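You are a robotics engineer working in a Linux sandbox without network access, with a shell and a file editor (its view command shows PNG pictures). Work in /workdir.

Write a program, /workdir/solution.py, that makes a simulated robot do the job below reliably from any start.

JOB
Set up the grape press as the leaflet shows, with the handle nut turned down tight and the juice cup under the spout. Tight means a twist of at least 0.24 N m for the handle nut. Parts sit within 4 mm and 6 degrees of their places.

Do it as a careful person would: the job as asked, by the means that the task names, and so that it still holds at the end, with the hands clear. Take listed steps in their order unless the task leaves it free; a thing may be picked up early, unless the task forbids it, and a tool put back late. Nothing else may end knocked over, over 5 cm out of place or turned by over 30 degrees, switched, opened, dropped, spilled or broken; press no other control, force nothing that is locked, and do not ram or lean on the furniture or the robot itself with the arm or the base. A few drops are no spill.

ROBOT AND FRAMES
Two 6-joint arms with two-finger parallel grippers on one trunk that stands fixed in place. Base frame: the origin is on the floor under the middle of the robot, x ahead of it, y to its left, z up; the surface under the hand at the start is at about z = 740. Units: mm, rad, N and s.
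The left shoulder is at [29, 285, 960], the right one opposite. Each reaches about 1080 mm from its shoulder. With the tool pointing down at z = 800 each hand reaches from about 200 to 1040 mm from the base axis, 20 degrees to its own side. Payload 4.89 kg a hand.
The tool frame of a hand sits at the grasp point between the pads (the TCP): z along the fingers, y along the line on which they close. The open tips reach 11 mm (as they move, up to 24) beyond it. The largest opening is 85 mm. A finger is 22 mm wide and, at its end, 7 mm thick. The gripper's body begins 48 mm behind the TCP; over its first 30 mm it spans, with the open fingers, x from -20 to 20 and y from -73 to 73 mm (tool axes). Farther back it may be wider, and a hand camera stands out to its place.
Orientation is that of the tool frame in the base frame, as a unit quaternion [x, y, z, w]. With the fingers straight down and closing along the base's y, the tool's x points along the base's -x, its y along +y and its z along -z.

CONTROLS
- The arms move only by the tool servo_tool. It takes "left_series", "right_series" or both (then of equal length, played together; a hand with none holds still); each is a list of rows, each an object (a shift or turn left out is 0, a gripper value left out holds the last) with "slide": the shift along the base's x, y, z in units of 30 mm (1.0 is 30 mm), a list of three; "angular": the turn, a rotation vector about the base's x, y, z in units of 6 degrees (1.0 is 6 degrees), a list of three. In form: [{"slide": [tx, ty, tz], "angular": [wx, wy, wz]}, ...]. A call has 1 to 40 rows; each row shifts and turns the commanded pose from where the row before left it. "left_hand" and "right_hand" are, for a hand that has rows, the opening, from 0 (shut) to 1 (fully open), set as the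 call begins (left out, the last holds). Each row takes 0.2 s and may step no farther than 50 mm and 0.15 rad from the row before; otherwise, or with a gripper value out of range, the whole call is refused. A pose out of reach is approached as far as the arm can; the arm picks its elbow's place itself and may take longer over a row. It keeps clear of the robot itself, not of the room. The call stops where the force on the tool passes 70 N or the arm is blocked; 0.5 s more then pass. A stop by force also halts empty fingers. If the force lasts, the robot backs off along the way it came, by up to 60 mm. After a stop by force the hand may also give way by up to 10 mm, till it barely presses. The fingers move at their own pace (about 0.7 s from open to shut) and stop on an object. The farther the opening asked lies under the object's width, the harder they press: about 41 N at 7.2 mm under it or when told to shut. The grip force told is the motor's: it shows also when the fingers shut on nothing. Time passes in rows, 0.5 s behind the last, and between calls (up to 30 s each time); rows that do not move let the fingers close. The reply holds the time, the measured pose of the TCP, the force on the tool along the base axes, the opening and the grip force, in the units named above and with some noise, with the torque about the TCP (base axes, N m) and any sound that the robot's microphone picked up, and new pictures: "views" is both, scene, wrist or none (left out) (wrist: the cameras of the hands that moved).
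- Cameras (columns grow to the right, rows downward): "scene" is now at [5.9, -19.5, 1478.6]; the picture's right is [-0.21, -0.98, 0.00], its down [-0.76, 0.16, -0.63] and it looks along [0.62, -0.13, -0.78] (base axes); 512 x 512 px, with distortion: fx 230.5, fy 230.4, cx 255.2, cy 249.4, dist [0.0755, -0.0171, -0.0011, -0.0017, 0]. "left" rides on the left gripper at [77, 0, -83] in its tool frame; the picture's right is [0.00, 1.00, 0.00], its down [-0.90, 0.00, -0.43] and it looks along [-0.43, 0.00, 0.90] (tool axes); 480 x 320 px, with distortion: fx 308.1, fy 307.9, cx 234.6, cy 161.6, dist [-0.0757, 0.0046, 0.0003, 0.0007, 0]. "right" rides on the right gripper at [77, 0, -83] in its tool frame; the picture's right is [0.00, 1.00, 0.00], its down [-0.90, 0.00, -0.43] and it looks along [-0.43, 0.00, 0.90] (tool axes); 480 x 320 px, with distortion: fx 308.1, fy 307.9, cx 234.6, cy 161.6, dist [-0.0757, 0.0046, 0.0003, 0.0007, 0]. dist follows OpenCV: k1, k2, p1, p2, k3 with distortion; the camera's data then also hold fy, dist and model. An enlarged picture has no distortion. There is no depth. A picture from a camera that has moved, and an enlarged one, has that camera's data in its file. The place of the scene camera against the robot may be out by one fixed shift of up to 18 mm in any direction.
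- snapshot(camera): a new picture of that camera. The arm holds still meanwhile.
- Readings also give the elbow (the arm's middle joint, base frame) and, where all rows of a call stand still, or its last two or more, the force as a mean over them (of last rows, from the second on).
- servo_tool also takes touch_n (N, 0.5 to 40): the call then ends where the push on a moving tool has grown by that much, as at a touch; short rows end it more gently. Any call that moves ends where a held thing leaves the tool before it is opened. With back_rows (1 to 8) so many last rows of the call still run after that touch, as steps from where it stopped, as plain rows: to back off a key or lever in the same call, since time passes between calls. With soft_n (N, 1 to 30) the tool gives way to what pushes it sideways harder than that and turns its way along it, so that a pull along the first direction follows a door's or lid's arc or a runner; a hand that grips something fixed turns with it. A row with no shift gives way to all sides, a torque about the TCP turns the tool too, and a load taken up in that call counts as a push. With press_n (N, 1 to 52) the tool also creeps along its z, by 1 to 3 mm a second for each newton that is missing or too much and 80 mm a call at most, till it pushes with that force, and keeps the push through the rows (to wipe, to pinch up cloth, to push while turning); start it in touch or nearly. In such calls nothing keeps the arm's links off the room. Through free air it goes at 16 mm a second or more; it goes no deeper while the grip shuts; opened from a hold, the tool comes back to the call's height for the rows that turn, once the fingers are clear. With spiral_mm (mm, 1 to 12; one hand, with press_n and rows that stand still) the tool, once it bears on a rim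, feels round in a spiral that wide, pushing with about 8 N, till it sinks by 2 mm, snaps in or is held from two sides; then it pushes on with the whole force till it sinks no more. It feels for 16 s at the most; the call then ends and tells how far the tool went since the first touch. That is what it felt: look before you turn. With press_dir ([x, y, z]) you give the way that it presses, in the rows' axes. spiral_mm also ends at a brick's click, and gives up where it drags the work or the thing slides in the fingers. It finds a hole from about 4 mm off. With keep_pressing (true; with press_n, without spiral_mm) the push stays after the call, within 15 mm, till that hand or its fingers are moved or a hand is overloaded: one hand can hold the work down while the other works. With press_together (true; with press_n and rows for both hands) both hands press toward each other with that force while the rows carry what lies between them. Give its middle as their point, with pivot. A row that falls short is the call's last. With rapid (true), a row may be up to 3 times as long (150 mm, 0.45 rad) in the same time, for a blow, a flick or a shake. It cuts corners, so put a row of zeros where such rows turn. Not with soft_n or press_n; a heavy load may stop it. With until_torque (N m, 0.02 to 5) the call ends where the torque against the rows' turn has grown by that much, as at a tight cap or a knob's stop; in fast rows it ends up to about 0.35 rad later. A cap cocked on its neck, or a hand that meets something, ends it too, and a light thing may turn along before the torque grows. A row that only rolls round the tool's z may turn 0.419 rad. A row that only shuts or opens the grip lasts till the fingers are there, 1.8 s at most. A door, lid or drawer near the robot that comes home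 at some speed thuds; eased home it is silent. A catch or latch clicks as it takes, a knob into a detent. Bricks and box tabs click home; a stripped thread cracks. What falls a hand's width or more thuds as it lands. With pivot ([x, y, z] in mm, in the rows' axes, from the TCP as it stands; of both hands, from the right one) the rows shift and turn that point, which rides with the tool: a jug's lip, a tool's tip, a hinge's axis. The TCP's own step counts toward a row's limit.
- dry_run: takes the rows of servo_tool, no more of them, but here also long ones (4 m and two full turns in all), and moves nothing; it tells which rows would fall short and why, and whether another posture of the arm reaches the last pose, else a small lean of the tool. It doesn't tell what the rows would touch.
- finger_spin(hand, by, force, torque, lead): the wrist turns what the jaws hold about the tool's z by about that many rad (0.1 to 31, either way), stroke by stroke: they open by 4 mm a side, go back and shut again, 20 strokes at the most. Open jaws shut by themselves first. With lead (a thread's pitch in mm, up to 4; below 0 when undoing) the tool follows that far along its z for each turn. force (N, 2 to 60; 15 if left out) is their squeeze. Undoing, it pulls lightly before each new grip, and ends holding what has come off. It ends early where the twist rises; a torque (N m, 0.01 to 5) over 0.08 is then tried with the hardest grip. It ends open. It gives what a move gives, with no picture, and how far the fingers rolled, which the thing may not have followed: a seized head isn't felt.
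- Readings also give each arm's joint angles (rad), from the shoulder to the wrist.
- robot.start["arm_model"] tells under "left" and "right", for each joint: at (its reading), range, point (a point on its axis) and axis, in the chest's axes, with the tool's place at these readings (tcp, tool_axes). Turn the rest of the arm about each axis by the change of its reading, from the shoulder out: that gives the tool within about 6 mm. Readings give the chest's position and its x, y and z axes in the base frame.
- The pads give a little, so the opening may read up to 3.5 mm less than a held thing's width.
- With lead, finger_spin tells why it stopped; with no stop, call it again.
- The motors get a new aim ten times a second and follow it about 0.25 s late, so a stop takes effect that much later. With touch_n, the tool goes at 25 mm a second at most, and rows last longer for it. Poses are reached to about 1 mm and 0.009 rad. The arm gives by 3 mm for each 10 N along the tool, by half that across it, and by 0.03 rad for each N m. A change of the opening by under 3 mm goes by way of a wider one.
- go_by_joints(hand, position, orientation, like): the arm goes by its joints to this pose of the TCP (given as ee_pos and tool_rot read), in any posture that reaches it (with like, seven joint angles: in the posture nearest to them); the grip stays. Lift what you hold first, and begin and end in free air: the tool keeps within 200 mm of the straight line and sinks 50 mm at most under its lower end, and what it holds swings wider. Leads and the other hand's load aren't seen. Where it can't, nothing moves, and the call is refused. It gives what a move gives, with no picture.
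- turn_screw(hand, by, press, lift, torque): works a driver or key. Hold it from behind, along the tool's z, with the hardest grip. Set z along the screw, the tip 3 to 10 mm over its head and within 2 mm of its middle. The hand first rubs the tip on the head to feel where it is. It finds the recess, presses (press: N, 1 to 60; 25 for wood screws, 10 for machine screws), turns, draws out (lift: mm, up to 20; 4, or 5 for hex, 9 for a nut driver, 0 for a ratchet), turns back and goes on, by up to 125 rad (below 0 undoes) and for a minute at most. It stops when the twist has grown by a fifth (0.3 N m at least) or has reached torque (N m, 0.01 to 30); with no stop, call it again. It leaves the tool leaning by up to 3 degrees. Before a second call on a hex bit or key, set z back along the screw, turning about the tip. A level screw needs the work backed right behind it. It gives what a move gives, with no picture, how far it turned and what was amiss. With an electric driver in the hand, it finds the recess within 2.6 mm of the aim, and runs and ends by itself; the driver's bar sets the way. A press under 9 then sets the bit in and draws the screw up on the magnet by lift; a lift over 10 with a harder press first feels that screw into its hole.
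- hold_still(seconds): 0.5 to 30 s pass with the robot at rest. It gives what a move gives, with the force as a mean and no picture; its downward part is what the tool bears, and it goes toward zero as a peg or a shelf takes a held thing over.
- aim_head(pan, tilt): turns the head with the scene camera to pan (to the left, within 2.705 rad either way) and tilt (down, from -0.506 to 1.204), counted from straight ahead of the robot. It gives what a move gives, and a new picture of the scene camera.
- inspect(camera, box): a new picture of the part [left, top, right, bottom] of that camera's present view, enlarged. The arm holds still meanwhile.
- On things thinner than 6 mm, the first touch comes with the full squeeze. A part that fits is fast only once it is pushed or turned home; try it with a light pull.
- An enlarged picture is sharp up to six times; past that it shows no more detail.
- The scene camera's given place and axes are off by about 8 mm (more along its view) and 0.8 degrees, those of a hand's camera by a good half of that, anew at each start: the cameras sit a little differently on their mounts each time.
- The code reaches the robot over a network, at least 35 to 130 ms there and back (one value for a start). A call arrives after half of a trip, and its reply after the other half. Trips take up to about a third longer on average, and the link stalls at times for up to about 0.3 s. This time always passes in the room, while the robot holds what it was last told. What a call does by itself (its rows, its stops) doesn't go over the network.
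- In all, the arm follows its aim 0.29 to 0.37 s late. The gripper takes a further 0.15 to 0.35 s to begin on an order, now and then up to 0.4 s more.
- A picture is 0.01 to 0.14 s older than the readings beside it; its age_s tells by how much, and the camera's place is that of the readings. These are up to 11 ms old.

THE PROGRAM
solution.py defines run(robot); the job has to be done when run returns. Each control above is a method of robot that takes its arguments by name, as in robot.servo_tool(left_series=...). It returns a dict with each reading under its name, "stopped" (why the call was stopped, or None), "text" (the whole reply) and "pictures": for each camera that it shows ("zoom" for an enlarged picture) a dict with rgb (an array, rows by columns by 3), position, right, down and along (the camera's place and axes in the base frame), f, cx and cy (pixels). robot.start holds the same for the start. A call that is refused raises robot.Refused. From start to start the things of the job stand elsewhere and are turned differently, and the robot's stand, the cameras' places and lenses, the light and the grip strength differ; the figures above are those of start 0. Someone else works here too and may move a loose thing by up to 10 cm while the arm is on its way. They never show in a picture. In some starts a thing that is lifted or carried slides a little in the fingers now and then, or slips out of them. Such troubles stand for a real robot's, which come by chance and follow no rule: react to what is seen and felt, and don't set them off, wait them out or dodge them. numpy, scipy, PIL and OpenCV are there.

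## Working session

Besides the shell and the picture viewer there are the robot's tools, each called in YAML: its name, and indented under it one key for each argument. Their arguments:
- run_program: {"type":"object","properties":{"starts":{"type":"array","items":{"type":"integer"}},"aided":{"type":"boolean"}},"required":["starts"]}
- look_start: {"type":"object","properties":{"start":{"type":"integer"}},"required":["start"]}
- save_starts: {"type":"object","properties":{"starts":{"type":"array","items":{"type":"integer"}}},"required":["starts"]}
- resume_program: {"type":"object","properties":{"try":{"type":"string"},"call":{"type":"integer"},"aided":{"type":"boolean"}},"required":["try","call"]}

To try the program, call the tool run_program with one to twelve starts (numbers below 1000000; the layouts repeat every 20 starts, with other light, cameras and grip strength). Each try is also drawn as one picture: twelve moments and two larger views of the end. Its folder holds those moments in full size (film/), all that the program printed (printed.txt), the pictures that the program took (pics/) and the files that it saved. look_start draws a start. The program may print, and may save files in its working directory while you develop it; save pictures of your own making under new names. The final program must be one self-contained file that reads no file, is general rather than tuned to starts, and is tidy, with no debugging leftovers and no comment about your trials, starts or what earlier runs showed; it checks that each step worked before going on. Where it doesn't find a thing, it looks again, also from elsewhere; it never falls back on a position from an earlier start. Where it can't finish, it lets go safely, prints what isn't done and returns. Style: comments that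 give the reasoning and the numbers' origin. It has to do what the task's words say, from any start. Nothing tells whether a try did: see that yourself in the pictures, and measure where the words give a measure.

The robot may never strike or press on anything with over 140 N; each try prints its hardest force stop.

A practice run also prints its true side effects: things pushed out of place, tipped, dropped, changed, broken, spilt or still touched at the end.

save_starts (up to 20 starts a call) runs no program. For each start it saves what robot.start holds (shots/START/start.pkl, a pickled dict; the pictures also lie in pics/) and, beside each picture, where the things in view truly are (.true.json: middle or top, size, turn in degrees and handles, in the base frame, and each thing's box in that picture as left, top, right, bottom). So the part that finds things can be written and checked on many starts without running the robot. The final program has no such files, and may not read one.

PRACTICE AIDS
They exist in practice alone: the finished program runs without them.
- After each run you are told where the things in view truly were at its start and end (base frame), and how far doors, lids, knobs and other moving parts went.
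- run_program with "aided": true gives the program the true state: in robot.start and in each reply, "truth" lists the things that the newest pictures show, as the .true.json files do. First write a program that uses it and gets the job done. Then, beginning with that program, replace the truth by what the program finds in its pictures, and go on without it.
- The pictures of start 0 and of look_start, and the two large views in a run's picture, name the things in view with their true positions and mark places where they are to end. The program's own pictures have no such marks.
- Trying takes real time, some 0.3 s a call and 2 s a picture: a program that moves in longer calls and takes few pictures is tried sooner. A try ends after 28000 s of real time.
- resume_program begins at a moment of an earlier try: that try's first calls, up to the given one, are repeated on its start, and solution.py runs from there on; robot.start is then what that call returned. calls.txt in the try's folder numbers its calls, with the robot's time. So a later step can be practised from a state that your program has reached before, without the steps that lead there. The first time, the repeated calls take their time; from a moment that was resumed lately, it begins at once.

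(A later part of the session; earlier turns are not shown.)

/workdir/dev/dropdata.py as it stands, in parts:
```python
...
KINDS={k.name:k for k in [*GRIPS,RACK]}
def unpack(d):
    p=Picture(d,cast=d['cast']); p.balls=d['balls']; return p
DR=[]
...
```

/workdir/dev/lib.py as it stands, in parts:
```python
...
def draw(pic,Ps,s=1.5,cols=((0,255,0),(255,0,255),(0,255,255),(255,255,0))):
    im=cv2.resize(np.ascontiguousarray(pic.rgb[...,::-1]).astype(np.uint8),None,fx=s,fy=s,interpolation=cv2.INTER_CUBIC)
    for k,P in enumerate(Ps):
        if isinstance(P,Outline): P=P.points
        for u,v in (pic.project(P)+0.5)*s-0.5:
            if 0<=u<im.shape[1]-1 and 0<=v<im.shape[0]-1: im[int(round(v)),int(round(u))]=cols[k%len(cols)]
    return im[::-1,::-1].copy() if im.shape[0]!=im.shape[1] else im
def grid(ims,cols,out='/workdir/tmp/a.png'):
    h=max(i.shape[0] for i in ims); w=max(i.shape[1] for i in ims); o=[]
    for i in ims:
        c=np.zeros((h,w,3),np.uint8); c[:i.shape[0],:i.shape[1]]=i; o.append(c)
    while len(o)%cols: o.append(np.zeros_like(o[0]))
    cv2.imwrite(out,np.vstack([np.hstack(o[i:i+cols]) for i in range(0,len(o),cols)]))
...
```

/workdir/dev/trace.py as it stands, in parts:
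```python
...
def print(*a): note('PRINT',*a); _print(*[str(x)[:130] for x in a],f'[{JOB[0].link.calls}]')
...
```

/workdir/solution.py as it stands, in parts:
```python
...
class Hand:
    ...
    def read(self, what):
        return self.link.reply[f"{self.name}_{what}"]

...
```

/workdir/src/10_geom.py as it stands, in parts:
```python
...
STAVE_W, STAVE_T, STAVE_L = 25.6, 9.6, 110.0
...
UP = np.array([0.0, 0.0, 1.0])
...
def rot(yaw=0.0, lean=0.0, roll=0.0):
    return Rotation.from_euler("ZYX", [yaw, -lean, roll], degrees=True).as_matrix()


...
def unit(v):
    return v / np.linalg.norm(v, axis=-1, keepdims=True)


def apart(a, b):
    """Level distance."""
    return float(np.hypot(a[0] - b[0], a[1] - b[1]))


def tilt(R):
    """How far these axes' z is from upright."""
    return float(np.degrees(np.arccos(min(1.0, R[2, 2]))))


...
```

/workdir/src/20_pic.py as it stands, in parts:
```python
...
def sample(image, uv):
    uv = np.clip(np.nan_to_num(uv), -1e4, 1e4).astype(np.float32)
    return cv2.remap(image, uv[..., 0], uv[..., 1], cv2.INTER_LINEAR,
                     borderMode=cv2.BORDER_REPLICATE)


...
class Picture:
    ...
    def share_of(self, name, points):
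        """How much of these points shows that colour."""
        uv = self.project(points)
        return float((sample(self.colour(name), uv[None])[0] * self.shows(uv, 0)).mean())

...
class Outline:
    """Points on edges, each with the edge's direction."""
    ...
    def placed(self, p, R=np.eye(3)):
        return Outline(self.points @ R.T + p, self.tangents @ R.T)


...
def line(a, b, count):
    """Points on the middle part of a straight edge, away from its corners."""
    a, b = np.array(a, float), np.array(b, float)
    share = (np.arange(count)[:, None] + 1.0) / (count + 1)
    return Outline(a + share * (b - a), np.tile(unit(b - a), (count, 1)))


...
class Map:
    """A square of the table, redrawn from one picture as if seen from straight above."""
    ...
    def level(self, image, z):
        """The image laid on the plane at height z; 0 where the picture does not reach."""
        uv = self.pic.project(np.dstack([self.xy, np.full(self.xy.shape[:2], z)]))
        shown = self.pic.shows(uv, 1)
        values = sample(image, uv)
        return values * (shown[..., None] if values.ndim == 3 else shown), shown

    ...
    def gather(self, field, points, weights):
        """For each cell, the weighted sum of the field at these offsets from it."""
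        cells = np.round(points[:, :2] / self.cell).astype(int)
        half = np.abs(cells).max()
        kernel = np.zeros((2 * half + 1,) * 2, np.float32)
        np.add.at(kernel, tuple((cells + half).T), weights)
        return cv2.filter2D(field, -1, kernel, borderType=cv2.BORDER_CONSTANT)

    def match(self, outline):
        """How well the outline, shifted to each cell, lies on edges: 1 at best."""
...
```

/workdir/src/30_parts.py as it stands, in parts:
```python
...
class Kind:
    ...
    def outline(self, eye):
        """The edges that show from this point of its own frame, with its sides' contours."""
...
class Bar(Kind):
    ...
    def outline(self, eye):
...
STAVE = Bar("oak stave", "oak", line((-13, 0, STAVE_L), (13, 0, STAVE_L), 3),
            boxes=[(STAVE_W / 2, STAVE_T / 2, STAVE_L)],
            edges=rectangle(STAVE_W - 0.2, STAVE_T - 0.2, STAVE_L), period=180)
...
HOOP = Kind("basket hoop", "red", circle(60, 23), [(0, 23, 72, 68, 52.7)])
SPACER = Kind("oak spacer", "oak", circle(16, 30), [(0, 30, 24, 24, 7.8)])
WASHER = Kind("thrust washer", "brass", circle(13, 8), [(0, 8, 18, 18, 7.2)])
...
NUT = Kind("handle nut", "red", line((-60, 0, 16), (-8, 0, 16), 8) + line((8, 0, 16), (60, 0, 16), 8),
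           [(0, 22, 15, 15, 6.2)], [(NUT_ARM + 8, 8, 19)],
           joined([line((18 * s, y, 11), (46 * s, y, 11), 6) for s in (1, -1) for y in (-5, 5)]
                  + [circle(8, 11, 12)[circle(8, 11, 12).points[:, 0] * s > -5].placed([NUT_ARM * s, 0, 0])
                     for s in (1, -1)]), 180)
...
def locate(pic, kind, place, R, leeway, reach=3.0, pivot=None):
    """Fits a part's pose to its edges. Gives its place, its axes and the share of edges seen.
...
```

```bash
cd /workdir && cat dev/trace.py dev/tr.sh dev/show.py dev/lib.py dev/drops.py dev/dropdata.py; ls runs; nproc; free -g
```

```text
import pickle, traceback, time
LOG=[]; OUT=open('trace.txt','w'); JOB=[None]
def fmt(a):
    if isinstance(a,(float,np.floating)): return f'{a:.2f}'
    if isinstance(a,(list,np.ndarray)):
        try: return str(np.round(np.array(a,float),1 if np.abs(np.array(a,float)).max()>1 else 2))
        except Exception: return str(a)
    return str(a)
def note(*a,**k):
    link=JOB[0].link
    t=f"[{link.calls} t{link.reply['clock']:.0f}] "+' '.join(fmt(x) for x in a)
    OUT.write(t+'\n'); OUT.flush()
    if 'pic' in k:
        p=k.pop('pic'); k['balls']=p.balls; k['pic']=dict(rgb=p.rgb.astype(np.uint8),position=p.p,right=p.R[:,0],down=p.R[:,1],along=p.R[:,2],f=p.f[0],fy=p.f[1],cx=p.c[0],cy=p.c[1],dist=p.dist)
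    LOG.append((t,k))
def terr(k,place,R):
    T=[t for t in JOB[0].link.truth if t['name']==k.name]
    return min((np.array(t['centre'])-place-R[:,2]*k.height/2 for t in T),key=np.linalg.norm) if T else None
_locate=locate_held; FITS=[]
def locate_held(pic,*a):
    o=_locate(pic,*a); FITS.append((pic,o))
    return o
_check=Job.check_hold
def check_hold(self,hand):
    FITS.clear(); pose=hand.pose(); h0=hand.hold; place,R=h0.part(pose); q=_check(self,hand); kind=h0.kind
    pic,o=next(f for f in FITS if f[1][2]==q)
    note('hold',hand.name[0],kind.name,'shift',R.T@(o[0]-place),'turn',Rotation.from_matrix(R.T@o[1]).as_rotvec(degrees=True),'q',q,'ADOPT' if hand.hold is not h0 else '','truth',terr(kind,*o[:2]),pic=pic,kind=kind.name,place=o[0],R=o[1],place0=place,R0=R,q=q,pivot=pose[:3])
    return q
Job.check_hold=check_hold
_lower=Job.lower
def lower(self,hand,seat,heading):
    c=self.link.calls; h=_lower(self,hand,seat,heading); note('lowered',seat.kind.name,h,'calls',self.link.calls-c,hand.read('ft_force'),hand.read('grasp_force')); return h
Job.lower=lower
_sight=Job.sight
def sight(self,hand,kind,offset,*a):
    s=_sight(self,hand,kind,offset,*a); note('sight',kind.name,s and s.place-hand.foot-offset,s and s.quality); return s
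Job.sight=sight
_mp=Scout.measure_press
def measure_press(self,hand,near):
    r=_mp(self,hand,near); note('cal',hand.name,hand.mount,r); return r
Scout.measure_press=measure_press
_refine=refine
def refine(pic,kind,place,yaw,reach=3.0):
    o=_refine(pic,kind,place,yaw,reach); c=sys._getframe(1).f_code.co_name
    if c!='find' and not (c=='grasp' and reach>2):
        note(c,kind.name,'shift',o.place-place,'yaw',o.yaw-yaw if kind.period else 0,'q',o.quality,'truth',terr(kind,o.place,np.eye(3)),pic=pic,kind=kind.name,place=o.place,R=rot(o.yaw),q=o.quality)
    return o
_find=find
def find(top,kind,level,count=3):
    o=_find(top,kind,level,count)
    if o and o[0].quality>0.4 or top.cell<1.5: note('find',top.cell,kind.name,' '.join(f'{s.quality:.2f}@{s.place[0]:.0f},{s.place[1]:.0f}' for s in o),**(dict(pic=top.pic,kind=kind.name,place=o[0].place,R=rot(o[0].yaw)) if o and top.cell<1.5 else {}))
    return o
import sys
_call=Link.call
Link.calls=0; Link.truth=[]
def call(self,control,**a):
    r=_call(self,control,**a); self.calls+=1
    if r.get('truth'): self.truth=r['truth']['things'] if isinstance(r['truth'],dict) else r['truth']
    if 'heard' in r.get('text',''): note('SOUND',[l for l in r['text'].splitlines() if 'heard' in l])
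    if r.get('stopped') or 'spiral_mm' in a:
        h=JOB[0].busy; s=str(r.get('stopped'))
        note('TOUCH' if 'changed by as much' in s else 'STOP '+s[:150],{k:v for k,v in a.items() if 'series' not in k and k!='press_dir'},h and h.hold and h.hold.part(h.pose())[0]-h.foot,h and h.read('ft_force'),h and h.read('width'))
    return r
Link.call=call
_print=print
def print(*a): note('PRINT',*a); _print(*[str(x)[:130] for x in a],f'[{JOB[0].link.calls}]')
_run=run; _init=Job.__init__
def init(self,robot): JOB[0]=self; _init(self,robot)
Job.__init__=init
def run(robot):
    np.set_printoptions(precision=2,suppress=True,linewidth=200)
    try: _run(robot); note('cpu',time.process_time(),'foot',JOB[0].room.foot,'spout',JOB[0].room.spout)
    except Exception as e: note(traceback.format_exc()); print('CRASH',repr(e)[:300])
    pickle.dump(LOG,open('log.pkl','wb'))
#!/bin/bash
# tr.sh run [from-pattern]
f=$(ls -d /workdir/runs/$1*|tail -1)/trace.txt
sed -e 's/stopped in row \([0-9]*\) ([a-z]* hand): the force on the tool changed by as much as was asked; the commanded pose now lies on the row.s line, as far along as the tool got/TOUCH\1/' $f | cut -c1-${W:-260}
exec(open('/workdir/dev/lib.py').read())
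import re
# show.py run pattern [max] [cols] [scale]
ims=[]; KINDS={k.name:k for k in [*GRIPS,RACK]}
sc=float(sys.argv[5]) if len(sys.argv)>5 else 1
for d in sorted(glob.glob(f'/workdir/runs/{sys.argv[1]}')):
  for t,k in pickle.load(open(d+'/log.pkl','rb')):
    if 'pic' in k and re.search(sys.argv[2],t):
        p=Picture(k['pic'])
        im=cv2.resize(np.ascontiguousarray(p.rgb[...,::-1]).astype(np.uint8),None,fx=sc,fy=sc,interpolation=cv2.INTER_AREA if sc<1 else cv2.INTER_CUBIC)
        if 'kind' in k and k['kind'] in KINDS:
            o=KINDS[k['kind']].outline(k['R'].T@(p.p-k['place'])).placed(k['place'],k['R']).points
            if k.get('balls') is not None: o=o[unhidden(p,o,k['balls'])]
            for u,v in (p.project(o)+0.5)*sc-0.5:
                if -5<u<2000 and -5<v<2000: cv2.circle(im,(int(round(u)),int(round(v))),1 if sc>=0.8 else 0,(0,255,0),-1)
        if im.shape[0]!=im.shape[1]: im=im[::-1,::-1].copy()
        cv2.putText(im,d.split('start')[1]+t[:34]+(f" q{k['q']:.2f}" if 'q' in k else ''),(2,12),0,0.42,(255,0,255)); ims.append(im)
grid(ims[:int(sys.argv[3]) if len(sys.argv)>3 else 9],int(sys.argv[4]) if len(sys.argv)>4 else 3)
print(len(ims))
import glob,sys,pickle,json,os
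sys.path.insert(0,'/workdir/dev')
for _f in sorted(glob.glob('/workdir/src/*.py')): exec(compile(open(_f).read(),_f,'exec'),globals())
np.set_printoptions(precision=2,suppress=True,linewidth=220)
def draw(pic,Ps,s=1.5,cols=((0,255,0),(255,0,255),(0,255,255),(255,255,0))):
    im=cv2.resize(np.ascontiguousarray(pic.rgb[...,::-1]).astype(np.uint8),None,fx=s,fy=s,interpolation=cv2.INTER_CUBIC)
    for k,P in enumerate(Ps):
        if isinstance(P,Outline): P=P.points
        for u,v in (pic.project(P)+0.5)*s-0.5:
            if 0<=u<im.shape[1]-1 and 0<=v<im.shape[0]-1: im[int(round(v)),int(round(u))]=cols[k%len(cols)]
    return im[::-1,::-1].copy() if im.shape[0]!=im.shape[1] else im
def grid(ims,cols,out='/workdir/tmp/a.png'):
    h=max(i.shape[0] for i in ims); w=max(i.shape[1] for i in ims); o=[]
    for i in ims:
        c=np.zeros((h,w,3),np.uint8); c[:i.shape[0],:i.shape[1]]=i; o.append(c)
    while len(o)%cols: o.append(np.zeros_like(o[0]))
    cv2.imwrite(out,np.vstack([np.hstack(o[i:i+cols]) for i in range(0,len(o),cols)]))
def loadpic(f,m=np.zeros(6)):
    f=f[:-4] if f.endswith('.png') else f
    d=json.load(open(f+'.json')); d['rgb']=cv2.imread(f+'.png')[...,::-1]; return Picture(d,m)
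def truth(s):
    T={}
    for c in ['scene','left','right']:
        for t in json.load(open(f'/workdir/shots/{s%20}/pics/000_{c}.true.json'))['things']: T[(t['name'],tuple(t['centre']))]=t
    return list(T.values())
def surveys():
    for d in sorted(glob.glob('/workdir/runs/00[89]_start*')):
        s=int(d.split('start')[1]); log=pickle.load(open(d+'/log.pkl','rb')); pics=[]
        for h in ('left','right'):
            g=log[h]; m=g['mount']
            if s in (5,8,10):
                ps=[Picture(x) for x in g['cal']]; near=np.r_[log['left']['ring'][:2],820]; rs=[find_ring(p,near,20) for p in ps]
                m=calibrate(ps,rs)[0]
            pics+=[Picture(x,m) for x in g['survey']]
        yield s,log['left']['ring'],pics

import pickle,traceback
def pack(p): return dict(rgb=p.rgb.astype(np.uint8),position=p.p,right=p.R[:,0],down=p.R[:,1],along=p.R[:,2],f=p.f[0],fy=p.f[1],cx=p.c[0],cy=p.c[1],dist=p.dist,cast=p.cast,balls=p.balls)
TRUTH={}
_call=Link.call
def call(self,control,**a):
    r=_call(self,control,**a)
    if r.get('truth'): TRUTH['t']=r['truth']['things'] if isinstance(r['truth'],dict) else r['truth']
    return r
Link.call=call
def run(robot):
    job=Job(robot); job.find_press(); job.survey([STRAINER, PLATE, RACK, HOOP, SPACER, SPACER, WASHER, NUT, CUP]); job.find_staves()
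    rng=np.random.default_rng(int(abs(job.room.foot[0]*1000))); out=[]; fallen=[]
    for kind in rng.permutation(np.array([STRAINER,PLATE,STAVE,STAVE,STAVE,HOOP,SPACER,WASHER,NUT,CUP],object)):
        try:
            job.lost=False
            job.fetch(socket(18) if kind is STAVE else on_spindle(kind,150)); hand=job.busy; foot=hand.foot
            u=unit((job.origin.place-foot)*(1,1,0)); r=94+rng.uniform(-0.6,0.7)*kind.radius+30; z=185 if kind is STAVE else 256
            hd=hand.azimuth(foot); g=hand.hold.tool(foot+r*u+z*UP,hd); g[4]+=rng.uniform(-15,25)
            hand.travel(g); hand.hold=None; hand.servo([(-12*u,np.zeros(3))]*4+[STILL]*6,opening=85)
            near=foot+r*u; hand=job.nearest_hand(near); wide=[]; T=[]
            for turn,slant in ((0,20),(55,40),(-55,40)):
                job.view(hand,near+30*UP,450,turn,slant); wide.append(pack(hand.look())); T+=TRUTH['t']
            known=[t.place+t.kind.height/2*UP for t in job.room.things if t.kind is kind]+[c for k,c in fallen if k is kind]
            T=[t for t in T if t['name']==kind.name and all(np.linalg.norm(np.array(t['centre'])-c)>9 for c in known)]
            rec=dict(kind=kind.name,near=near,wide=wide,truth=T[:1],foot=hand.foot,spout=job.room.spout,things=[(t.kind.name,t.place.copy(),t.yaw) for t in job.room.things],fallen=[(k.name,c) for k,c in fallen],close=[]); out.append(rec)
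            if T:
                c=np.array(T[0]['centre']); fallen.append((kind,c))
                for turn,slant in ((0,20),(55,40),(-55,40)):
                    job.view(hand,c,330,turn,slant); rec['close'].append(pack(hand.look(c+np.vstack([np.eye(3),-np.eye(3)])*(max(kind.radius,kind.height/2)+25))))
        except Trouble as e:
            print(kind.name,str(e)[:60])
            if job.busy.hold: job.busy.hold=None; job.busy.grip(85)
    pickle.dump(out,open('drops.pkl','wb'))
exec(open('/workdir/dev/lib.py').read())
KINDS={k.name:k for k in [*GRIPS,RACK]}
def unpack(d):
    p=Picture(d,cast=d['cast']); p.balls=d['balls']; return p
DR=[]
for d in sorted(glob.glob('/workdir/runs/*/drops.pkl')):
    for i,r in enumerate(pickle.load(open(d,'rb'))):
        r['id']=d.split('/')[-2].replace('_start','s')[1:]+'.'+str(i); DR.append(r)
002_start0
003_start0
004_start0
005_start0
006_start0
007_start0
008_start5
008_start8
009_start1
009_start10
009_start15
009_start16
009_start17
009_start2
009_start3
009_start7
010_start0
011_start0
012_start0
013_start1
013_start8
014_start0
015_start0
016_start10
016_start11
016_start12
016_start2
016_start3
016_start4
016_start5
016_start6
016_start7
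016_start9
017_start4
018_start4
018_start9
019_start9
020_start0
020_start2
020_start4
021_start1
021_start10
021_start13
021_start3
021_start5
021_start7
022_start13
023_start10
023_start13
023_start14
023_start18
023_start19
023_start20
023_start25
023_start33
024_start1
024_start12
024_start15
024_start4
024_start8
2
               total        used        free      shared  buff/cache   available
Mem:               3           0           3           0           0           3
Swap:              0           0           0
```

```bash
cd /workdir && cat src/*.py dev/trace.py > solution.py && python -c "import ast;ast.parse(open('solution.py').read())" && echo ok
```

```text
ok
```

run_program:
  starts: [53,73,45,41]

```text
start 53: the program ran to its end; ended at 1022 s after 454 calls; force stops 0; side effects: none; picture: runs/025_start53/film.png
truly, at the start (base frame, mm): strainer disc middle [616.0, 216.0, 752.0], turned 134.0 degrees; pressing plate middle [714.0, -206.0, 771.0], turned 84.0 degrees; oak spacer middle [854.0, 352.0, 755.0], turned -110.0 degrees; oak spacer middle [585.0, 59.0, 755.0], turned -151.0 degrees; thrust washer middle [616.0, -37.0, 744.0], turned 45.0 degrees; oak stave middle [726.0, 265.0, 801.0], turned 175.0 degrees; oak stave middle [766.0, 261.0, 801.0], turned 175.0 degrees; oak stave middle [806.0, 257.0, 801.0], turned 175.0 degrees; oak stave middle [846.0, 253.0, 801.0], turned 175.0 degrees; oak stave middle [886.0, 249.0, 801.0], turned 175.0 degrees; oak stave middle [721.0, 213.0, 801.0], turned 175.0 degrees; oak stave middle [761.0, 209.0, 801.0], turned 175.0 degrees; oak stave middle [801.0, 205.0, 801.0], turned 175.0 degrees; oak stave middle [841.0, 201.0, 801.0], turned 175.0 degrees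; oak stave middle [881.0, 198.0, 801.0], turned 175.0 degrees; basket hoop middle [865.0, -189.0, 751.0], turned 81.0 degrees
truly, at the end (base frame, mm): pressing plate middle [830.0, 10.0, 855.0], turned 100.0 degrees; oak spacer middle [829.0, 10.0, 931.0], turned -130.0 degrees; oak spacer middle [830.0, 10.0, 901.0], turned -162.0 degrees; thrust washer middle [830.0, 9.0, 950.0], turned 55.0 degrees; oak stave middle [865.0, -38.0, 855.0], turned -144.0 degrees; oak stave middle [885.0, 28.0, 855.0], turned 108.0 degrees; oak stave middle [774.0, -8.0, 855.0], turned 108.0 degrees; oak stave middle [864.0, 57.0, 855.0], turned 144.0 degrees; oak stave middle [830.0, 69.0, 855.0], turned 180.0 degrees; oak stave middle [774.0, 28.0, 855.0], turned -108.0 degrees; oak stave middle [795.0, 58.0, 855.0], turned -143.0 degrees; oak stave middle [830.0, -49.0, 855.0], turned 180.0 degrees; oak stave middle [796.0, -38.0, 855.0], turned 144.0 degrees; basket hoop middle [828.0, 9.0, 902.0], turned 87.0 degrees; juice cup middle [704.0, 10.0, 761.0], turned 104.0 degrees; handle nut middle [830.0, 10.0, 965.0], turned -55.0 degrees
pressing plate: it is not where it was seen [68]
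The handle nut holds 0.57 N m. [436]
The press is set up. [453]

start 73: the program ran to its end; ended at 1092 s after 472 calls; force stops 0; side effects: none; picture: runs/025_start73/film.png
truly, at the start (base frame, mm): strainer disc middle [616.0, 216.0, 752.0], turned 134.0 degrees; pressing plate middle [714.0, -206.0, 771.0], turned 84.0 degrees; oak spacer middle [854.0, 352.0, 755.0], turned -110.0 degrees; oak spacer middle [585.0, 59.0, 755.0], turned -151.0 degrees; thrust washer middle [616.0, -37.0, 744.0], turned 45.0 degrees; oak stave middle [726.0, 265.0, 801.0], turned 175.0 degrees; oak stave middle [766.0, 261.0, 801.0], turned 175.0 degrees; oak stave middle [806.0, 257.0, 801.0], turned 175.0 degrees; oak stave middle [846.0, 253.0, 801.0], turned 175.0 degrees; oak stave middle [886.0, 249.0, 801.0], turned 175.0 degrees; oak stave middle [721.0, 213.0, 801.0], turned 175.0 degrees; oak stave middle [761.0, 209.0, 801.0], turned 175.0 degrees; oak stave middle [801.0, 205.0, 801.0], turned 175.0 degrees; oak stave middle [841.0, 201.0, 801.0], turned 175.0 degrees; oak stave middle [881.0, 198.0, 801.0], turned 175.0 degrees; basket hoop middle [865.0, -189.0, 751.0], turned 81.0 degrees
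truly, at the end (base frame, mm): pressing plate middle [830.0, 9.0, 855.0], turned 104.0 degrees; oak spacer middle [831.0, 10.0, 931.0], turned -130.0 degrees; oak spacer middle [831.0, 10.0, 901.0], turned -162.0 degrees; thrust washer middle [830.0, 11.0, 950.0], turned 55.0 degrees; oak stave middle [865.0, -38.0, 855.0], turned -144.0 degrees; oak stave middle [886.0, 28.0, 855.0], turned 108.0 degrees; oak stave middle [774.0, -8.0, 855.0], turned 108.0 degrees; oak stave middle [795.0, -37.0, 855.0], turned 144.0 degrees; oak stave middle [864.0, 58.0, 855.0], turned 144.0 degrees; oak stave middle [774.0, 28.0, 855.0], turned -108.0 degrees; oak stave middle [795.0, 58.0, 855.0], turned -144.0 degrees; oak stave middle [830.0, -49.0, 855.0], turned -180.0 degrees; oak stave middle [830.0, 69.0, 855.0], turned 180.0 degrees; basket hoop middle [829.0, 9.0, 901.0], turned 86.0 degrees; juice cup middle [704.0, 10.0, 761.0], turned 105.0 degrees; handle nut middle [830.0, 10.0, 965.0], turned -59.0 degrees
The handle nut holds 0.63 N m. [449]
The press is set up. [471]

start 45: the program ran to its end; ended at 1035 s after 475 calls; force stops 0; side effects: none; picture: runs/025_start45/film.png
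truly, at the start (base frame, mm): strainer disc middle [634.0, 219.0, 752.0], turned 103.0 degrees; pressing plate middle [705.0, -265.0, 771.0], turned 90.0 degrees; oak spacer middle [629.0, 115.0, 755.0], turned 72.0 degrees; oak spacer middle [608.0, -10.0, 755.0], turned 155.0 degrees; thrust washer middle [626.0, -82.0, 744.0], turned 147.0 degrees; oak stave middle [750.0, 213.0, 801.0], turned 168.0 degrees; oak stave middle [789.0, 205.0, 801.0], turned 168.0 degrees; oak stave middle [828.0, 196.0, 801.0], turned 168.0 degrees; oak stave middle [867.0, 188.0, 801.0], turned 168.0 degrees; oak stave middle [906.0, 180.0, 801.0], turned 168.0 degrees; oak stave middle [739.0, 162.0, 801.0], turned 168.0 degrees; oak stave middle [778.0, 154.0, 801.0], turned 168.0 degrees; oak stave middle [817.0, 145.0, 801.0], turned 168.0 degrees; oak stave middle [856.0, 137.0, 801.0], turned 168.0 degrees; oak stave middle [895.0, 129.0, 801.0], turned 168.0 degrees; basket hoop middle [863.0, -245.0, 751.0], turned 108.0 degrees
truly, at the end (base frame, mm): pressing plate middle [830.0, -40.0, 855.0], turned 113.0 degrees; oak spacer middle [830.0, -40.0, 931.0], turned 63.0 degrees; oak spacer middle [830.0, -40.0, 901.0], turned 146.0 degrees; oak stave middle [886.0, -58.0, 855.0], turned -108.0 degrees; oak stave middle [774.0, -21.0, 855.0], turned -108.0 degrees; oak stave middle [796.0, 8.0, 855.0], turned -144.0 degrees; oak stave middle [865.0, 8.0, 855.0], turned 144.0 degrees; oak stave middle [795.0, -88.0, 855.0], turned 144.0 degrees; oak stave middle [865.0, -88.0, 855.0], turned -144.0 degrees; oak stave middle [886.0, -21.0, 855.0], turned 108.0 degrees; oak stave middle [830.0, -99.0, 855.0], turned -180.0 degrees; oak stave middle [774.0, -58.0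, 855.0], turned 108.0 degrees; oak stave middle [830.0, 19.0, 855.0], turned -180.0 degrees; basket hoop middle [830.0, -41.0, 901.0], turned 122.0 degrees; juice cup middle [705.0, -40.0, 761.0], turned 52.0 degrees; handle nut middle [830.0, -40.0, 965.0], turned -16.0 degrees
The handle nut holds 0.66 N m. [454]
The press is set up. [474]

start 41: the program ran to its end; ended at 1067 s after 494 calls; force stops 0; side effects: none; picture: runs/025_start41/film.png
truly, at the start (base frame, mm): strainer disc middle [604.0, 145.0, 752.0], turned -153.0 degrees; pressing plate middle [658.0, -289.0, 771.0], turned -162.0 degrees; oak spacer middle [597.0, 33.0, 755.0], turned 86.0 degrees; oak spacer middle [591.0, -61.0, 755.0], turned -63.0 degrees; thrust washer middle [536.0, -143.0, 744.0], turned -21.0 degrees; oak stave middle [708.0, 114.0, 801.0], turned -170.0 degrees; oak stave middle [748.0, 121.0, 801.0], turned -170.0 degrees; oak stave middle [787.0, 128.0, 801.0], turned -170.0 degrees; oak stave middle [826.0, 135.0, 801.0], turned -170.0 degrees; oak stave middle [866.0, 141.0, 801.0], turned -170.0 degrees; oak stave middle [717.0, 63.0, 801.0], turned -170.0 degrees; oak stave middle [756.0, 70.0, 801.0], turned -170.0 degrees; oak stave middle [796.0, 77.0, 801.0], turned -170.0 degrees; oak stave middle [835.0, 83.0, 801.0], turned -170.0 degrees; oak stave middle [875.0, 90.0, 801.0], turned -170.0 degrees; basket hoop middle [812.0, -323.0, 751.0], turned 88.0 degrees
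truly, at the end (base frame, mm): strainer disc middle [781.0, -89.0, 812.0], turned -173.0 degrees; pressing plate middle [780.0, -89.0, 855.0], turned -152.0 degrees; oak spacer middle [780.0, -89.0, 931.0], turned 75.0 degrees; oak spacer middle [780.0, -89.0, 901.0], turned -63.0 degrees; oak stave middle [815.0, -137.0, 855.0], turned -144.0 degrees; oak stave middle [724.0, -71.0, 855.0], turned -108.0 degrees; oak stave middle [780.0, -149.0, 855.0], turned -180.0 degrees; oak stave middle [724.0, -108.0, 855.0], turned 108.0 degrees; oak stave middle [815.0, -42.0, 855.0], turned 144.0 degrees; oak stave middle [836.0, -108.0, 855.0], turned -108.0 degrees; oak stave middle [836.0, -72.0, 855.0], turned 108.0 degrees; oak stave middle [745.0, -42.0, 855.0], turned -144.0 degrees; oak stave middle [780.0, -31.0, 855.0], turned -180.0 degrees; oak stave middle [745.0, -137.0, 855.0], turned 144.0 degrees; basket hoop middle [780.0, -90.0, 901.0], turned 92.0 degrees; juice cup middle [654.0, -90.0, 761.0], turned -162.0 degrees
The handle nut holds 0.78 N m. [474]
The press is set up. [493]
```

```bash
cd /workdir && cat > /tmp/t.py <<'E'
exec(open('/workdir/dev/dropdata.py').read())
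for r in DR:
    t=r['truth'][0] if r['truth'] else None
    print(r['id'],r['kind'][:9],len(r['close']),t and (np.round(np.array(t['centre'])-r['foot']),t.get('tilt'),t.get('yaw'), 'from near',round(apart(t['centre'],r['near']))))
print(DR[0]['truth'])
E
python /tmp/t.py
```

```text
24s1.0 strainer  3 (array([-58.,  99.,  47.]), 75, -142.0, 'from near', 31)
24s1.1 oak stave 3 (array([ 19., 112.,  18.]), 79, 64.0, 'from near', 64)
24s1.2 oak space 3 (array([-156.,   40.,   23.]), 90, 166.0, 'from near', 33)
24s1.3 pressing  3 (array([-105., -217.,   28.]), 126, 105.0, 'from near', 103)
24s1.4 juice cup 0 None
24s1.5 oak stave 3 (array([-37., 147.,  37.]), 90, -80.0, 'from near', 30)
24s1.6 basket ho 3 (array([  12., -108.,   56.]), 42, 123.0, 'from near', 39)
24s12.0 oak stave 3 (array([-91., 171.,   5.]), 90, -74.0, 'from near', 76)
24s12.1 oak space 1 (array([122., 458.,  24.]), 90, 8.0, 'from near', 501)
24s12.2 juice cup 0 None
24s12.3 oak stave 3 (array([ 45., 120.,   5.]), 90, 94.0, 'from near', 74)
24s12.4 basket ho 3 (array([ 47., -98.,  56.]), 42, 103.0, 'from near', 55)
24s12.5 pressing  3 (array([-129., -182.,   28.]), 126, 36.0, 'from near', 100)
24s12.6 oak stave 3 (array([-107.,  152.,   14.]), 81, -127.0, 'from near', 83)
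24s12.7 strainer  3 (array([-163.,  123.,   12.]), 0, -153.0, 'from near', 68)
24s15.0 oak stave 3 (array([ 64., 159.,   5.]), 90, -73.0, 'from near', 98)
24s15.1 pressing  3 (array([-207., -264.,   30.]), 0, 140.0, 'from near', 232)
24s15.2 oak space 3 (array([-128.,  272.,   16.]), 174, -98.0, 'from near', 208)
24s15.3 basket ho 3 (array([  35., -104.,   56.]), 42, 80.0, 'from near', 31)
24s15.4 juice cup 0 None
24s15.5 oak stave 3 (array([-94., 101.,   5.]), 90, -43.0, 'from near', 65)
24s15.6 oak stave 3 (array([-106.,  175.,    5.]), 90, -93.0, 'from near', 110)
24s15.7 strainer  3 (array([-174.,  194.,   16.]), 152, -32.0, 'from near', 135)
24s4.0 strainer  3 (array([-207.,  211.,   11.]), 0, -146.0, 'from near', 172)
24s4.1 basket ho 3 (array([ 23., -97.,  59.]), 46, -148.0, 'from near', 42)
24s4.2 oak stave 3 (array([-91., 112.,   4.]), 90, -62.0, 'from near', 51)
24s4.3 oak stave 3 (array([-22., 173.,   4.]), 90, 33.0, 'from near', 45)
24s4.4 oak space 0 (array([-226.,  880., -717.]), 90, -126.0, 'from near', 855)
24s4.5 pressing  0 (array([-1357.,   773.,  -693.]), 90, -77.0, 'from near', 1568)
24s4.6 juice cup 0 None
24s4.7 oak stave 3 (array([-71., 131.,  14.]), 90, -53.0, 'from near', 45)
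24s8.0 oak stave 3 (array([-101.,  141.,   13.]), 90, 4.0, 'from near', 66)
24s8.1 oak stave 3 (array([-107.,  164.,   32.]), 117, -81.0, 'from near', 78)
24s8.2 juice cup 0 None
24s8.3 oak space 3 (array([-265.,  -19.,   24.]), 90, 68.0, 'from near', 158)
24s8.4 oak stave 3 (array([50., 73.,  5.]), 90, 30.0, 'from near', 84)
24s8.5 pressing  3 (array([ -35., -278.,   28.]), 126, 57.0, 'from near', 160)
24s8.6 strainer  3 (array([-108.,  234.,   13.]), 174, 58.0, 'from near', 155)
[{'name': 'strainer disc', 'centre': [722.0, 10.0, 787.0], 'size': [94.0, 94.0, 24.0], 'yaw': -142.0, 'tilt': 75, 'foot_top_z': [728.0, 846.0]}]
```

```bash
cd /workdir && cat > dev/fallen_proto.py <<'E'
def postures(kind):
    """Axes for the ways in which it can lie, so close that its edges move by 8 mm at most."""
    step = min(15.0, np.degrees(8 / max(kind.radius, kind.height / 2)))
    spins = {STAVE: (0, 90), NUT: range(0, 180, 15)}.get(kind, (0,))
    most = 90 if kind in (STAVE, SPACER, WASHER, NUT, HOOP) else 180
    return [rot(yaw, lean) @ rot(spin) for lean in np.linspace(0, most, int(most / step) + 2)
            for yaw in np.arange(0, 360, step / max(np.sin(np.radians(lean)), 0.01)) for spin in spins]


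def core(kind):
    if kind is STAVE:
        return line((0, 0, 0), (0, 0, STAVE_L), 12).points
    return kind.face * (1, 1, 0) + (0, 0, kind.tiers[0][1] / 2)


def find_fallen(pics, kind, near, table, count=6):
    """near: xyz of the guess of its middle"""
    cell, half = 2.5, 50
    size = max(kind.radius, kind.height / 2)
    z = round(near[2], 1)
    maps = [Map(pic, near, half + size + 30, cell) for pic in pics]
    colours = [top.level(top.pic.colour(kind.colour), z)[0] for top in maps]
    side = np.arange(-half, half + 1, cell)
    middle = kind.height / 2 * UP
    cells = np.stack(np.meshgrid(side, side, side, indexing="ij"), -1).reshape(len(side), -1, 3) + near

    def cast(pic, points):
        return pic.p + (points - pic.p) * ((z - pic.p[2]) / (points[..., 2:] - pic.p[2]))

    looks = [((cast(top.pic, cells)[..., :2] - top.xy[0, 0]) / cell)[..., ::-1] for top in maps]
    hull, body = kind.hull() - middle, core(kind) - middle
    found = []
    for R in postures(kind):
        score = 0
        for top, colour, look in zip(maps, colours, looks):
            edges = kind.outline(R.T @ (top.pic.p - near) + middle).placed(near - R @ middle, R)
            a, b = (cast(top.pic, edges.points + t * edges.tangents) - near for t in (0, 0.5))
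            flat = Outline(a * (1, 1, 0) + z * UP, unit(b - a + 1e-9))
            value = np.maximum(top.match(flat), 0) * top.gather(colour, cast(top.pic, body @ R.T + near) - near, 1 / len(body))
            score = score + sample(value.astype(np.float32), look) / len(maps)
        score[cells[..., 2] + (hull @ R[2]).min() < table - 4] = 0
        i = np.unravel_index(score.argmax(), score.shape)
        found.append((score[i], cells[i] - R @ middle, R))
    found.sort(key=lambda f: -f[0])
    fits = []
    for score, place, R in found[:count]:
        for reach in (5, 3, 2):
            shares = []
            for pic in pics:
                place, R, share = locate(pic, kind, place, R, (2, 2, 2, 3, 3, 6 * bool(kind.period)), reach, place + R @ middle)
                shares.append(share * min(1, pic.share_of(kind.colour, core(kind) @ R.T + place) / 0.7))
        fits.append((np.mean(shares), place, R, score, shares))
    return sorted(fits, key=lambda f: -f[0])
E
cat > /tmp/t.py <<'E'
exec(open('/workdir/dev/dropdata.py').read())
exec(open('/workdir/dev/fallen_proto.py').read())
import time
rng=np.random.default_rng(0); ims=[]
for r in DR:
    if len(r['close'])<3: continue
    t=r['truth'][0]; kind=KINDS[r['kind']]; c=np.array(t['centre']); pics=[unpack(d) for d in r['close']]
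    t0=time.time(); f=find_fallen(pics,kind,c+rng.uniform(-20,20,3),r['foot'][2]); q,place,R,s,sh=f[0]
    print(r['id'],kind.name[:9],'q %.2f s %.2f'%(q,s),np.array(sh),'err',np.round(place+R[:,2]*kind.height/2-c,1),'tilt %.0f/%s'%(tilt(R),t.get('tilt')),'%.0fs'%(time.time()-t0),flush=True)
    p=pics[1]; ims.append(cv2.resize(draw(p,[kind.outline(R.T@(p.p-place)).placed(place,R)],1),None,fx=0.6,fy=0.6,interpolation=cv2.INTER_AREA))
grid(ims,6)
E
timeout 570 python /tmp/t.py
```

```text
24s1.0 strainer  q 0.73 s 0.33 [0.85 0.7  0.64] err [ 14.1 -14.6  -6.1] tilt 104/75 13s
24s1.1 oak stave q 0.39 s 0.30 [0.26 0.35 0.55] err [-46.4  33.7  66.4] tilt 43/79 13s
24s1.2 oak space q 0.93 s 0.55 [0.89 0.96 0.94] err [ 0.3 -0.6 -0.6] tilt 90/90 3s
24s1.3 pressing  q 0.90 s 0.47 [0.92 0.95 0.83] err [-1.6  1.   1. ] tilt 126/126 14s
24s1.5 oak stave q 0.81 s 0.53 [0.95 0.93 0.54] err [0.5 1.4 0.2] tilt 91/90 12s
24s1.6 basket ho q 0.76 s 0.57 [0.74 0.67 0.88] err [-0.3 -1.1 -0.6] tilt 42/42 14s
24s12.0 oak stave q 0.90 s 0.54 [0.92 0.86 0.92] err [-0.  -2.8  1. ] tilt 91/90 10s
24s12.3 oak stave q 0.49 s 0.38 [1.   0.   0.47] err [-0.1 -2.1 -0.1] tilt 90/90 11s
24s12.4 basket ho q 0.79 s 0.41 [0.81 0.72 0.83] err [ 1.1 -1.7  0.1] tilt 42/42 11s
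24s12.5 pressing  q 0.96 s 0.59 [0.95 0.98 0.97] err [ 1.4 -1.6 -0.2] tilt 126/126 12s
24s12.6 oak stave q 0.64 s 0.63 [0.76 0.61 0.57] err [-0.1 -1.8 -6.6] tilt 88/81 16s
24s12.7 strainer  q 0.85 s 0.40 [0.81 0.96 0.79] err [-0.5 -1.6 -1.2] tilt 0/0 14s
24s15.0 oak stave q 0.79 s 0.55 [0.86 0.96 0.55] err [ 0.3 -0.9  1.3] tilt 88/90 16s
24s15.1 pressing  q 0.95 s 0.46 [0.96 0.96 0.94] err [ 0.1 -0.2  0.6] tilt 0/0 14s
24s15.2 oak space q 0.84 s 0.73 [0.83 0.84 0.86] err [0.7 0.2 0.1] tilt 5/174 3s
24s15.3 basket ho q 0.77 s 0.50 [0.77 0.64 0.89] err [-0.6 -0.2  0. ] tilt 42/42 16s
24s15.5 oak stave q 0.92 s 0.62 [0.97 1.   0.78] err [-1.   0.6  2.5] tilt 87/90 13s
24s15.6 oak stave q 0.84 s 0.51 [0.86 0.91 0.76] err [ 0.5 -0.7  1.1] tilt 90/90 10s
24s15.7 strainer  q 0.87 s 0.62 [0.87 0.84 0.91] err [ 0.8 -0.8 -1.3] tilt 151/152 12s
24s4.0 strainer  q 0.86 s 0.41 [0.83 0.87 0.87] err [ 1.2 -1.2 -1. ] tilt 0/0 11s
24s4.1 basket ho q 0.76 s 0.44 [0.8  0.67 0.8 ] err [1.2 0.5 0.2] tilt 46/46 16s
24s4.2 oak stave q 0.87 s 0.80 [0.7  1.   0.91] err [-0.1 -0.3  1.7] tilt 89/90 10s
24s4.3 oak stave q 0.79 s 0.58 [0.88 1.   0.49] err [ 0.6 -0.3  1.2] tilt 90/90 13s
24s4.7 oak stave q 0.88 s 0.54 [0.82 0.88 0.93] err [-0.3 -1.3  1. ] tilt 88/90 14s
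24s8.0 oak stave q 0.95 s 0.60 [0.99 0.95 0.92] err [ 0.7 -0.7  1.4] tilt 91/90 12s
24s8.1 oak stave q 0.42 s 0.48 [0.36 0.39 0.51] err [ -0.1 -32.8   7.6] tilt 47/117 11s
24s8.3 oak space q 0.73 s 0.45 [0.9  0.85 0.45] err [ 0.7 -1.1 -1.3] tilt 90/90 2s
24s8.4 oak stave q 0.26 s 0.22 [0.   0.03 0.76] err [-16.5  44.4  43. ] tilt 41/90 15s
24s8.5 pressing  q 0.88 s 0.32 [0.83 0.94 0.85] err [-0.9  0.4  1. ] tilt 126/126 13s
24s8.6 strainer  q 0.90 s 0.61 [0.94 0.9  0.86] err [ 0.8 -0.6 -0.5] tilt 174/174 9s
```

View /workdir/tmp/a.png

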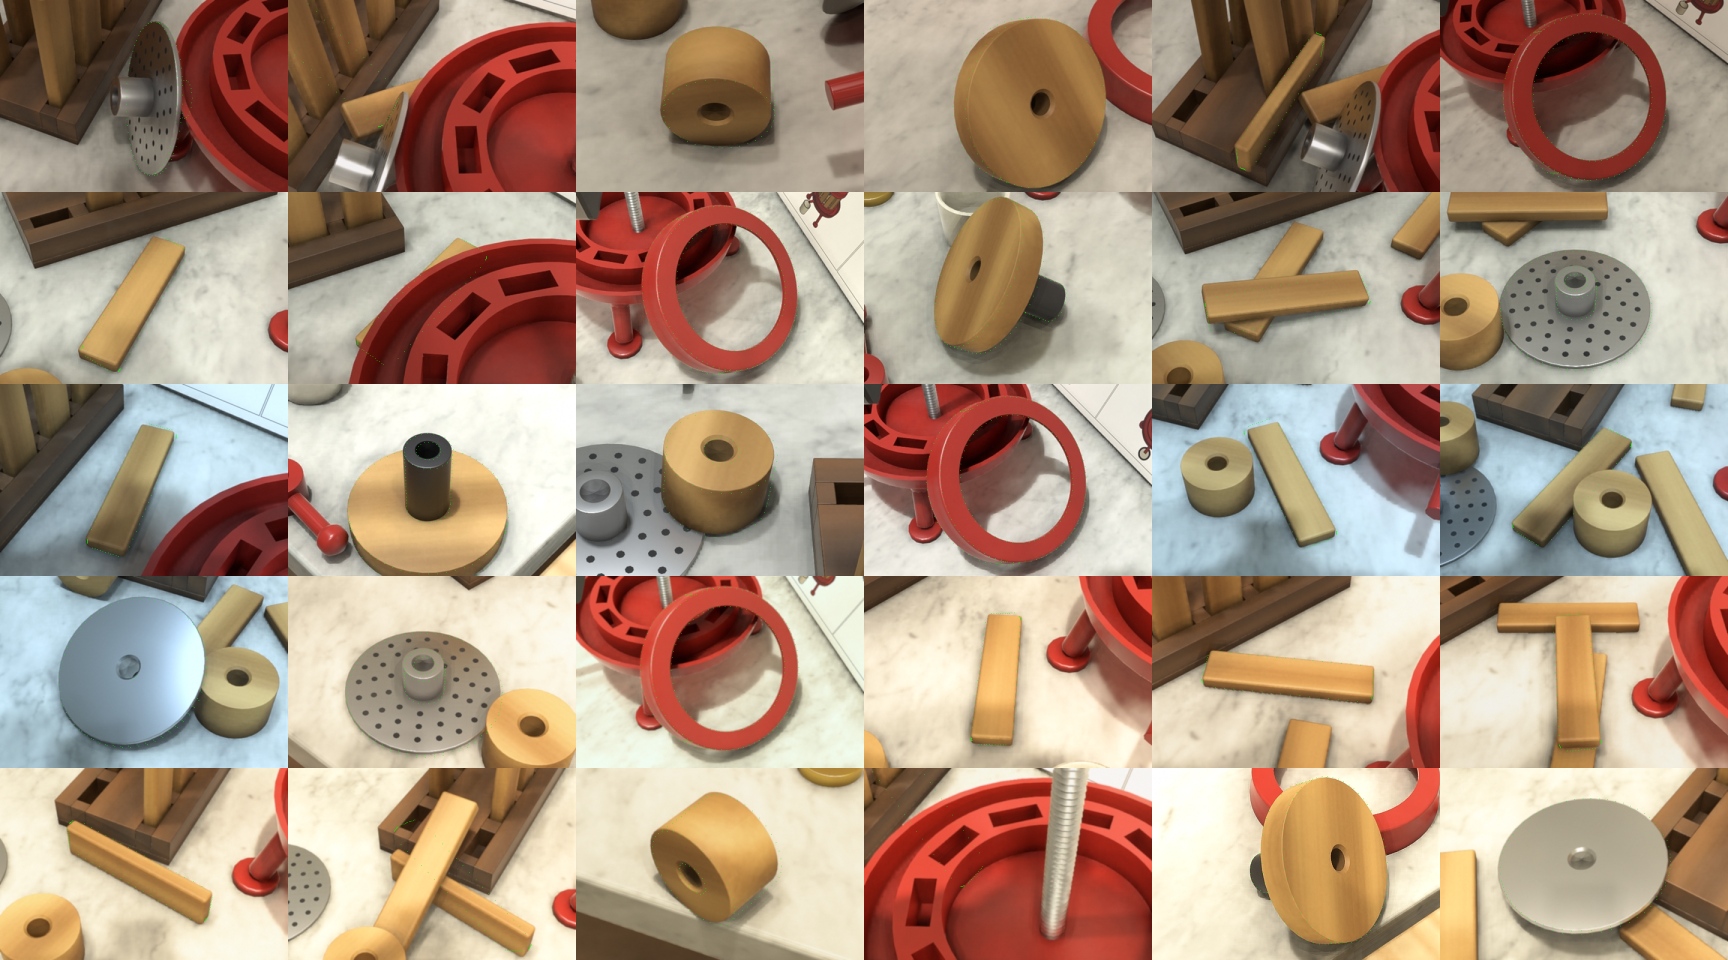

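```bash
cd /workdir && cp -r src /tmp/src_before_fallen && cp -r src dev/src_before_fallen && cat > src/32_lying.py <<'E'


# ---------------------------------------------------------------- parts that lie any way up

EITHER_END_UP = (STAVE, SPACER, WASHER, NUT)


def postures(kind):
    """Axes for the ways in which it can lie, so close that its edges move by 8 mm at most."""
    step = min(15.0, np.degrees(8 / kind.size))
    spins = {STAVE: (0, 45, 90, 135), NUT: range(0, 180, 20)}.get(kind, (0,))
    # The hoop's two sides look too much alike to tell, and it is too flat to turn over easily.
    most = 90 if kind in (*EITHER_END_UP, HOOP) else 180
    return [rot(yaw, lean) @ rot(spin) for lean in np.linspace(0, most, int(most / step) + 2)
            for yaw in np.arange(0, 360, step / max(np.sin(np.radians(lean)), 0.01))
            for spin in spins]


def match_postures(pics, kind, near, allowed):
    """For each posture, its best score and place, with its middle within 50 mm of near.

    Each picture is laid on the level plane through near. So is the outline, and then a shift of
    the part in any direction is a shift in that plane."""
    def laid(pic, points):
        return pic.p + (points - pic.p) * (near[2] - pic.p[2]) / (points[..., 2:] - pic.p[2])

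    cell, middle = 2.5, kind.height / 2 * UP
    side = np.arange(-50, 51, cell)
    middles = np.stack(np.meshgrid(side, side, side), -1).reshape(len(side), -1, 3) + near
    maps = [Map(pic, near, kind.size + 80, cell) for pic in pics]
    colours = [top.level(top.pic.colour(kind.colour), near[2])[0] for top in maps]
    cells = [(laid(top.pic, middles)[..., 1::-1] - top.xy[0, 0, ::-1]) / cell for top in maps]
    hull = kind.hull() - middle
    for R in postures(kind):
        place, score = near - R @ middle, 0.0
        for pic, top, colour, cell in zip(pics, maps, colours, cells):
            edges = kind.outline(R.T @ (pic.p - place)).placed(place, R)
            points = laid(pic, edges.points)
            flat = Outline(points - near * (1, 1, 0),
                           unit(laid(pic, edges.points + edges.tangents) - points + 1e-9))
            tint = top.gather(colour, laid(pic, kind.core @ R.T + place) - near, 1 / len(kind.core))
            score = score + sample(np.maximum(top.match(flat), 0) * tint, cell)
        score *= allowed(middles, (hull @ R[2]).min())
        yield score.max(), middles.reshape(-1, 3)[score.argmax()] - R @ middle, R
E
echo
```

```text
(no output)
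```

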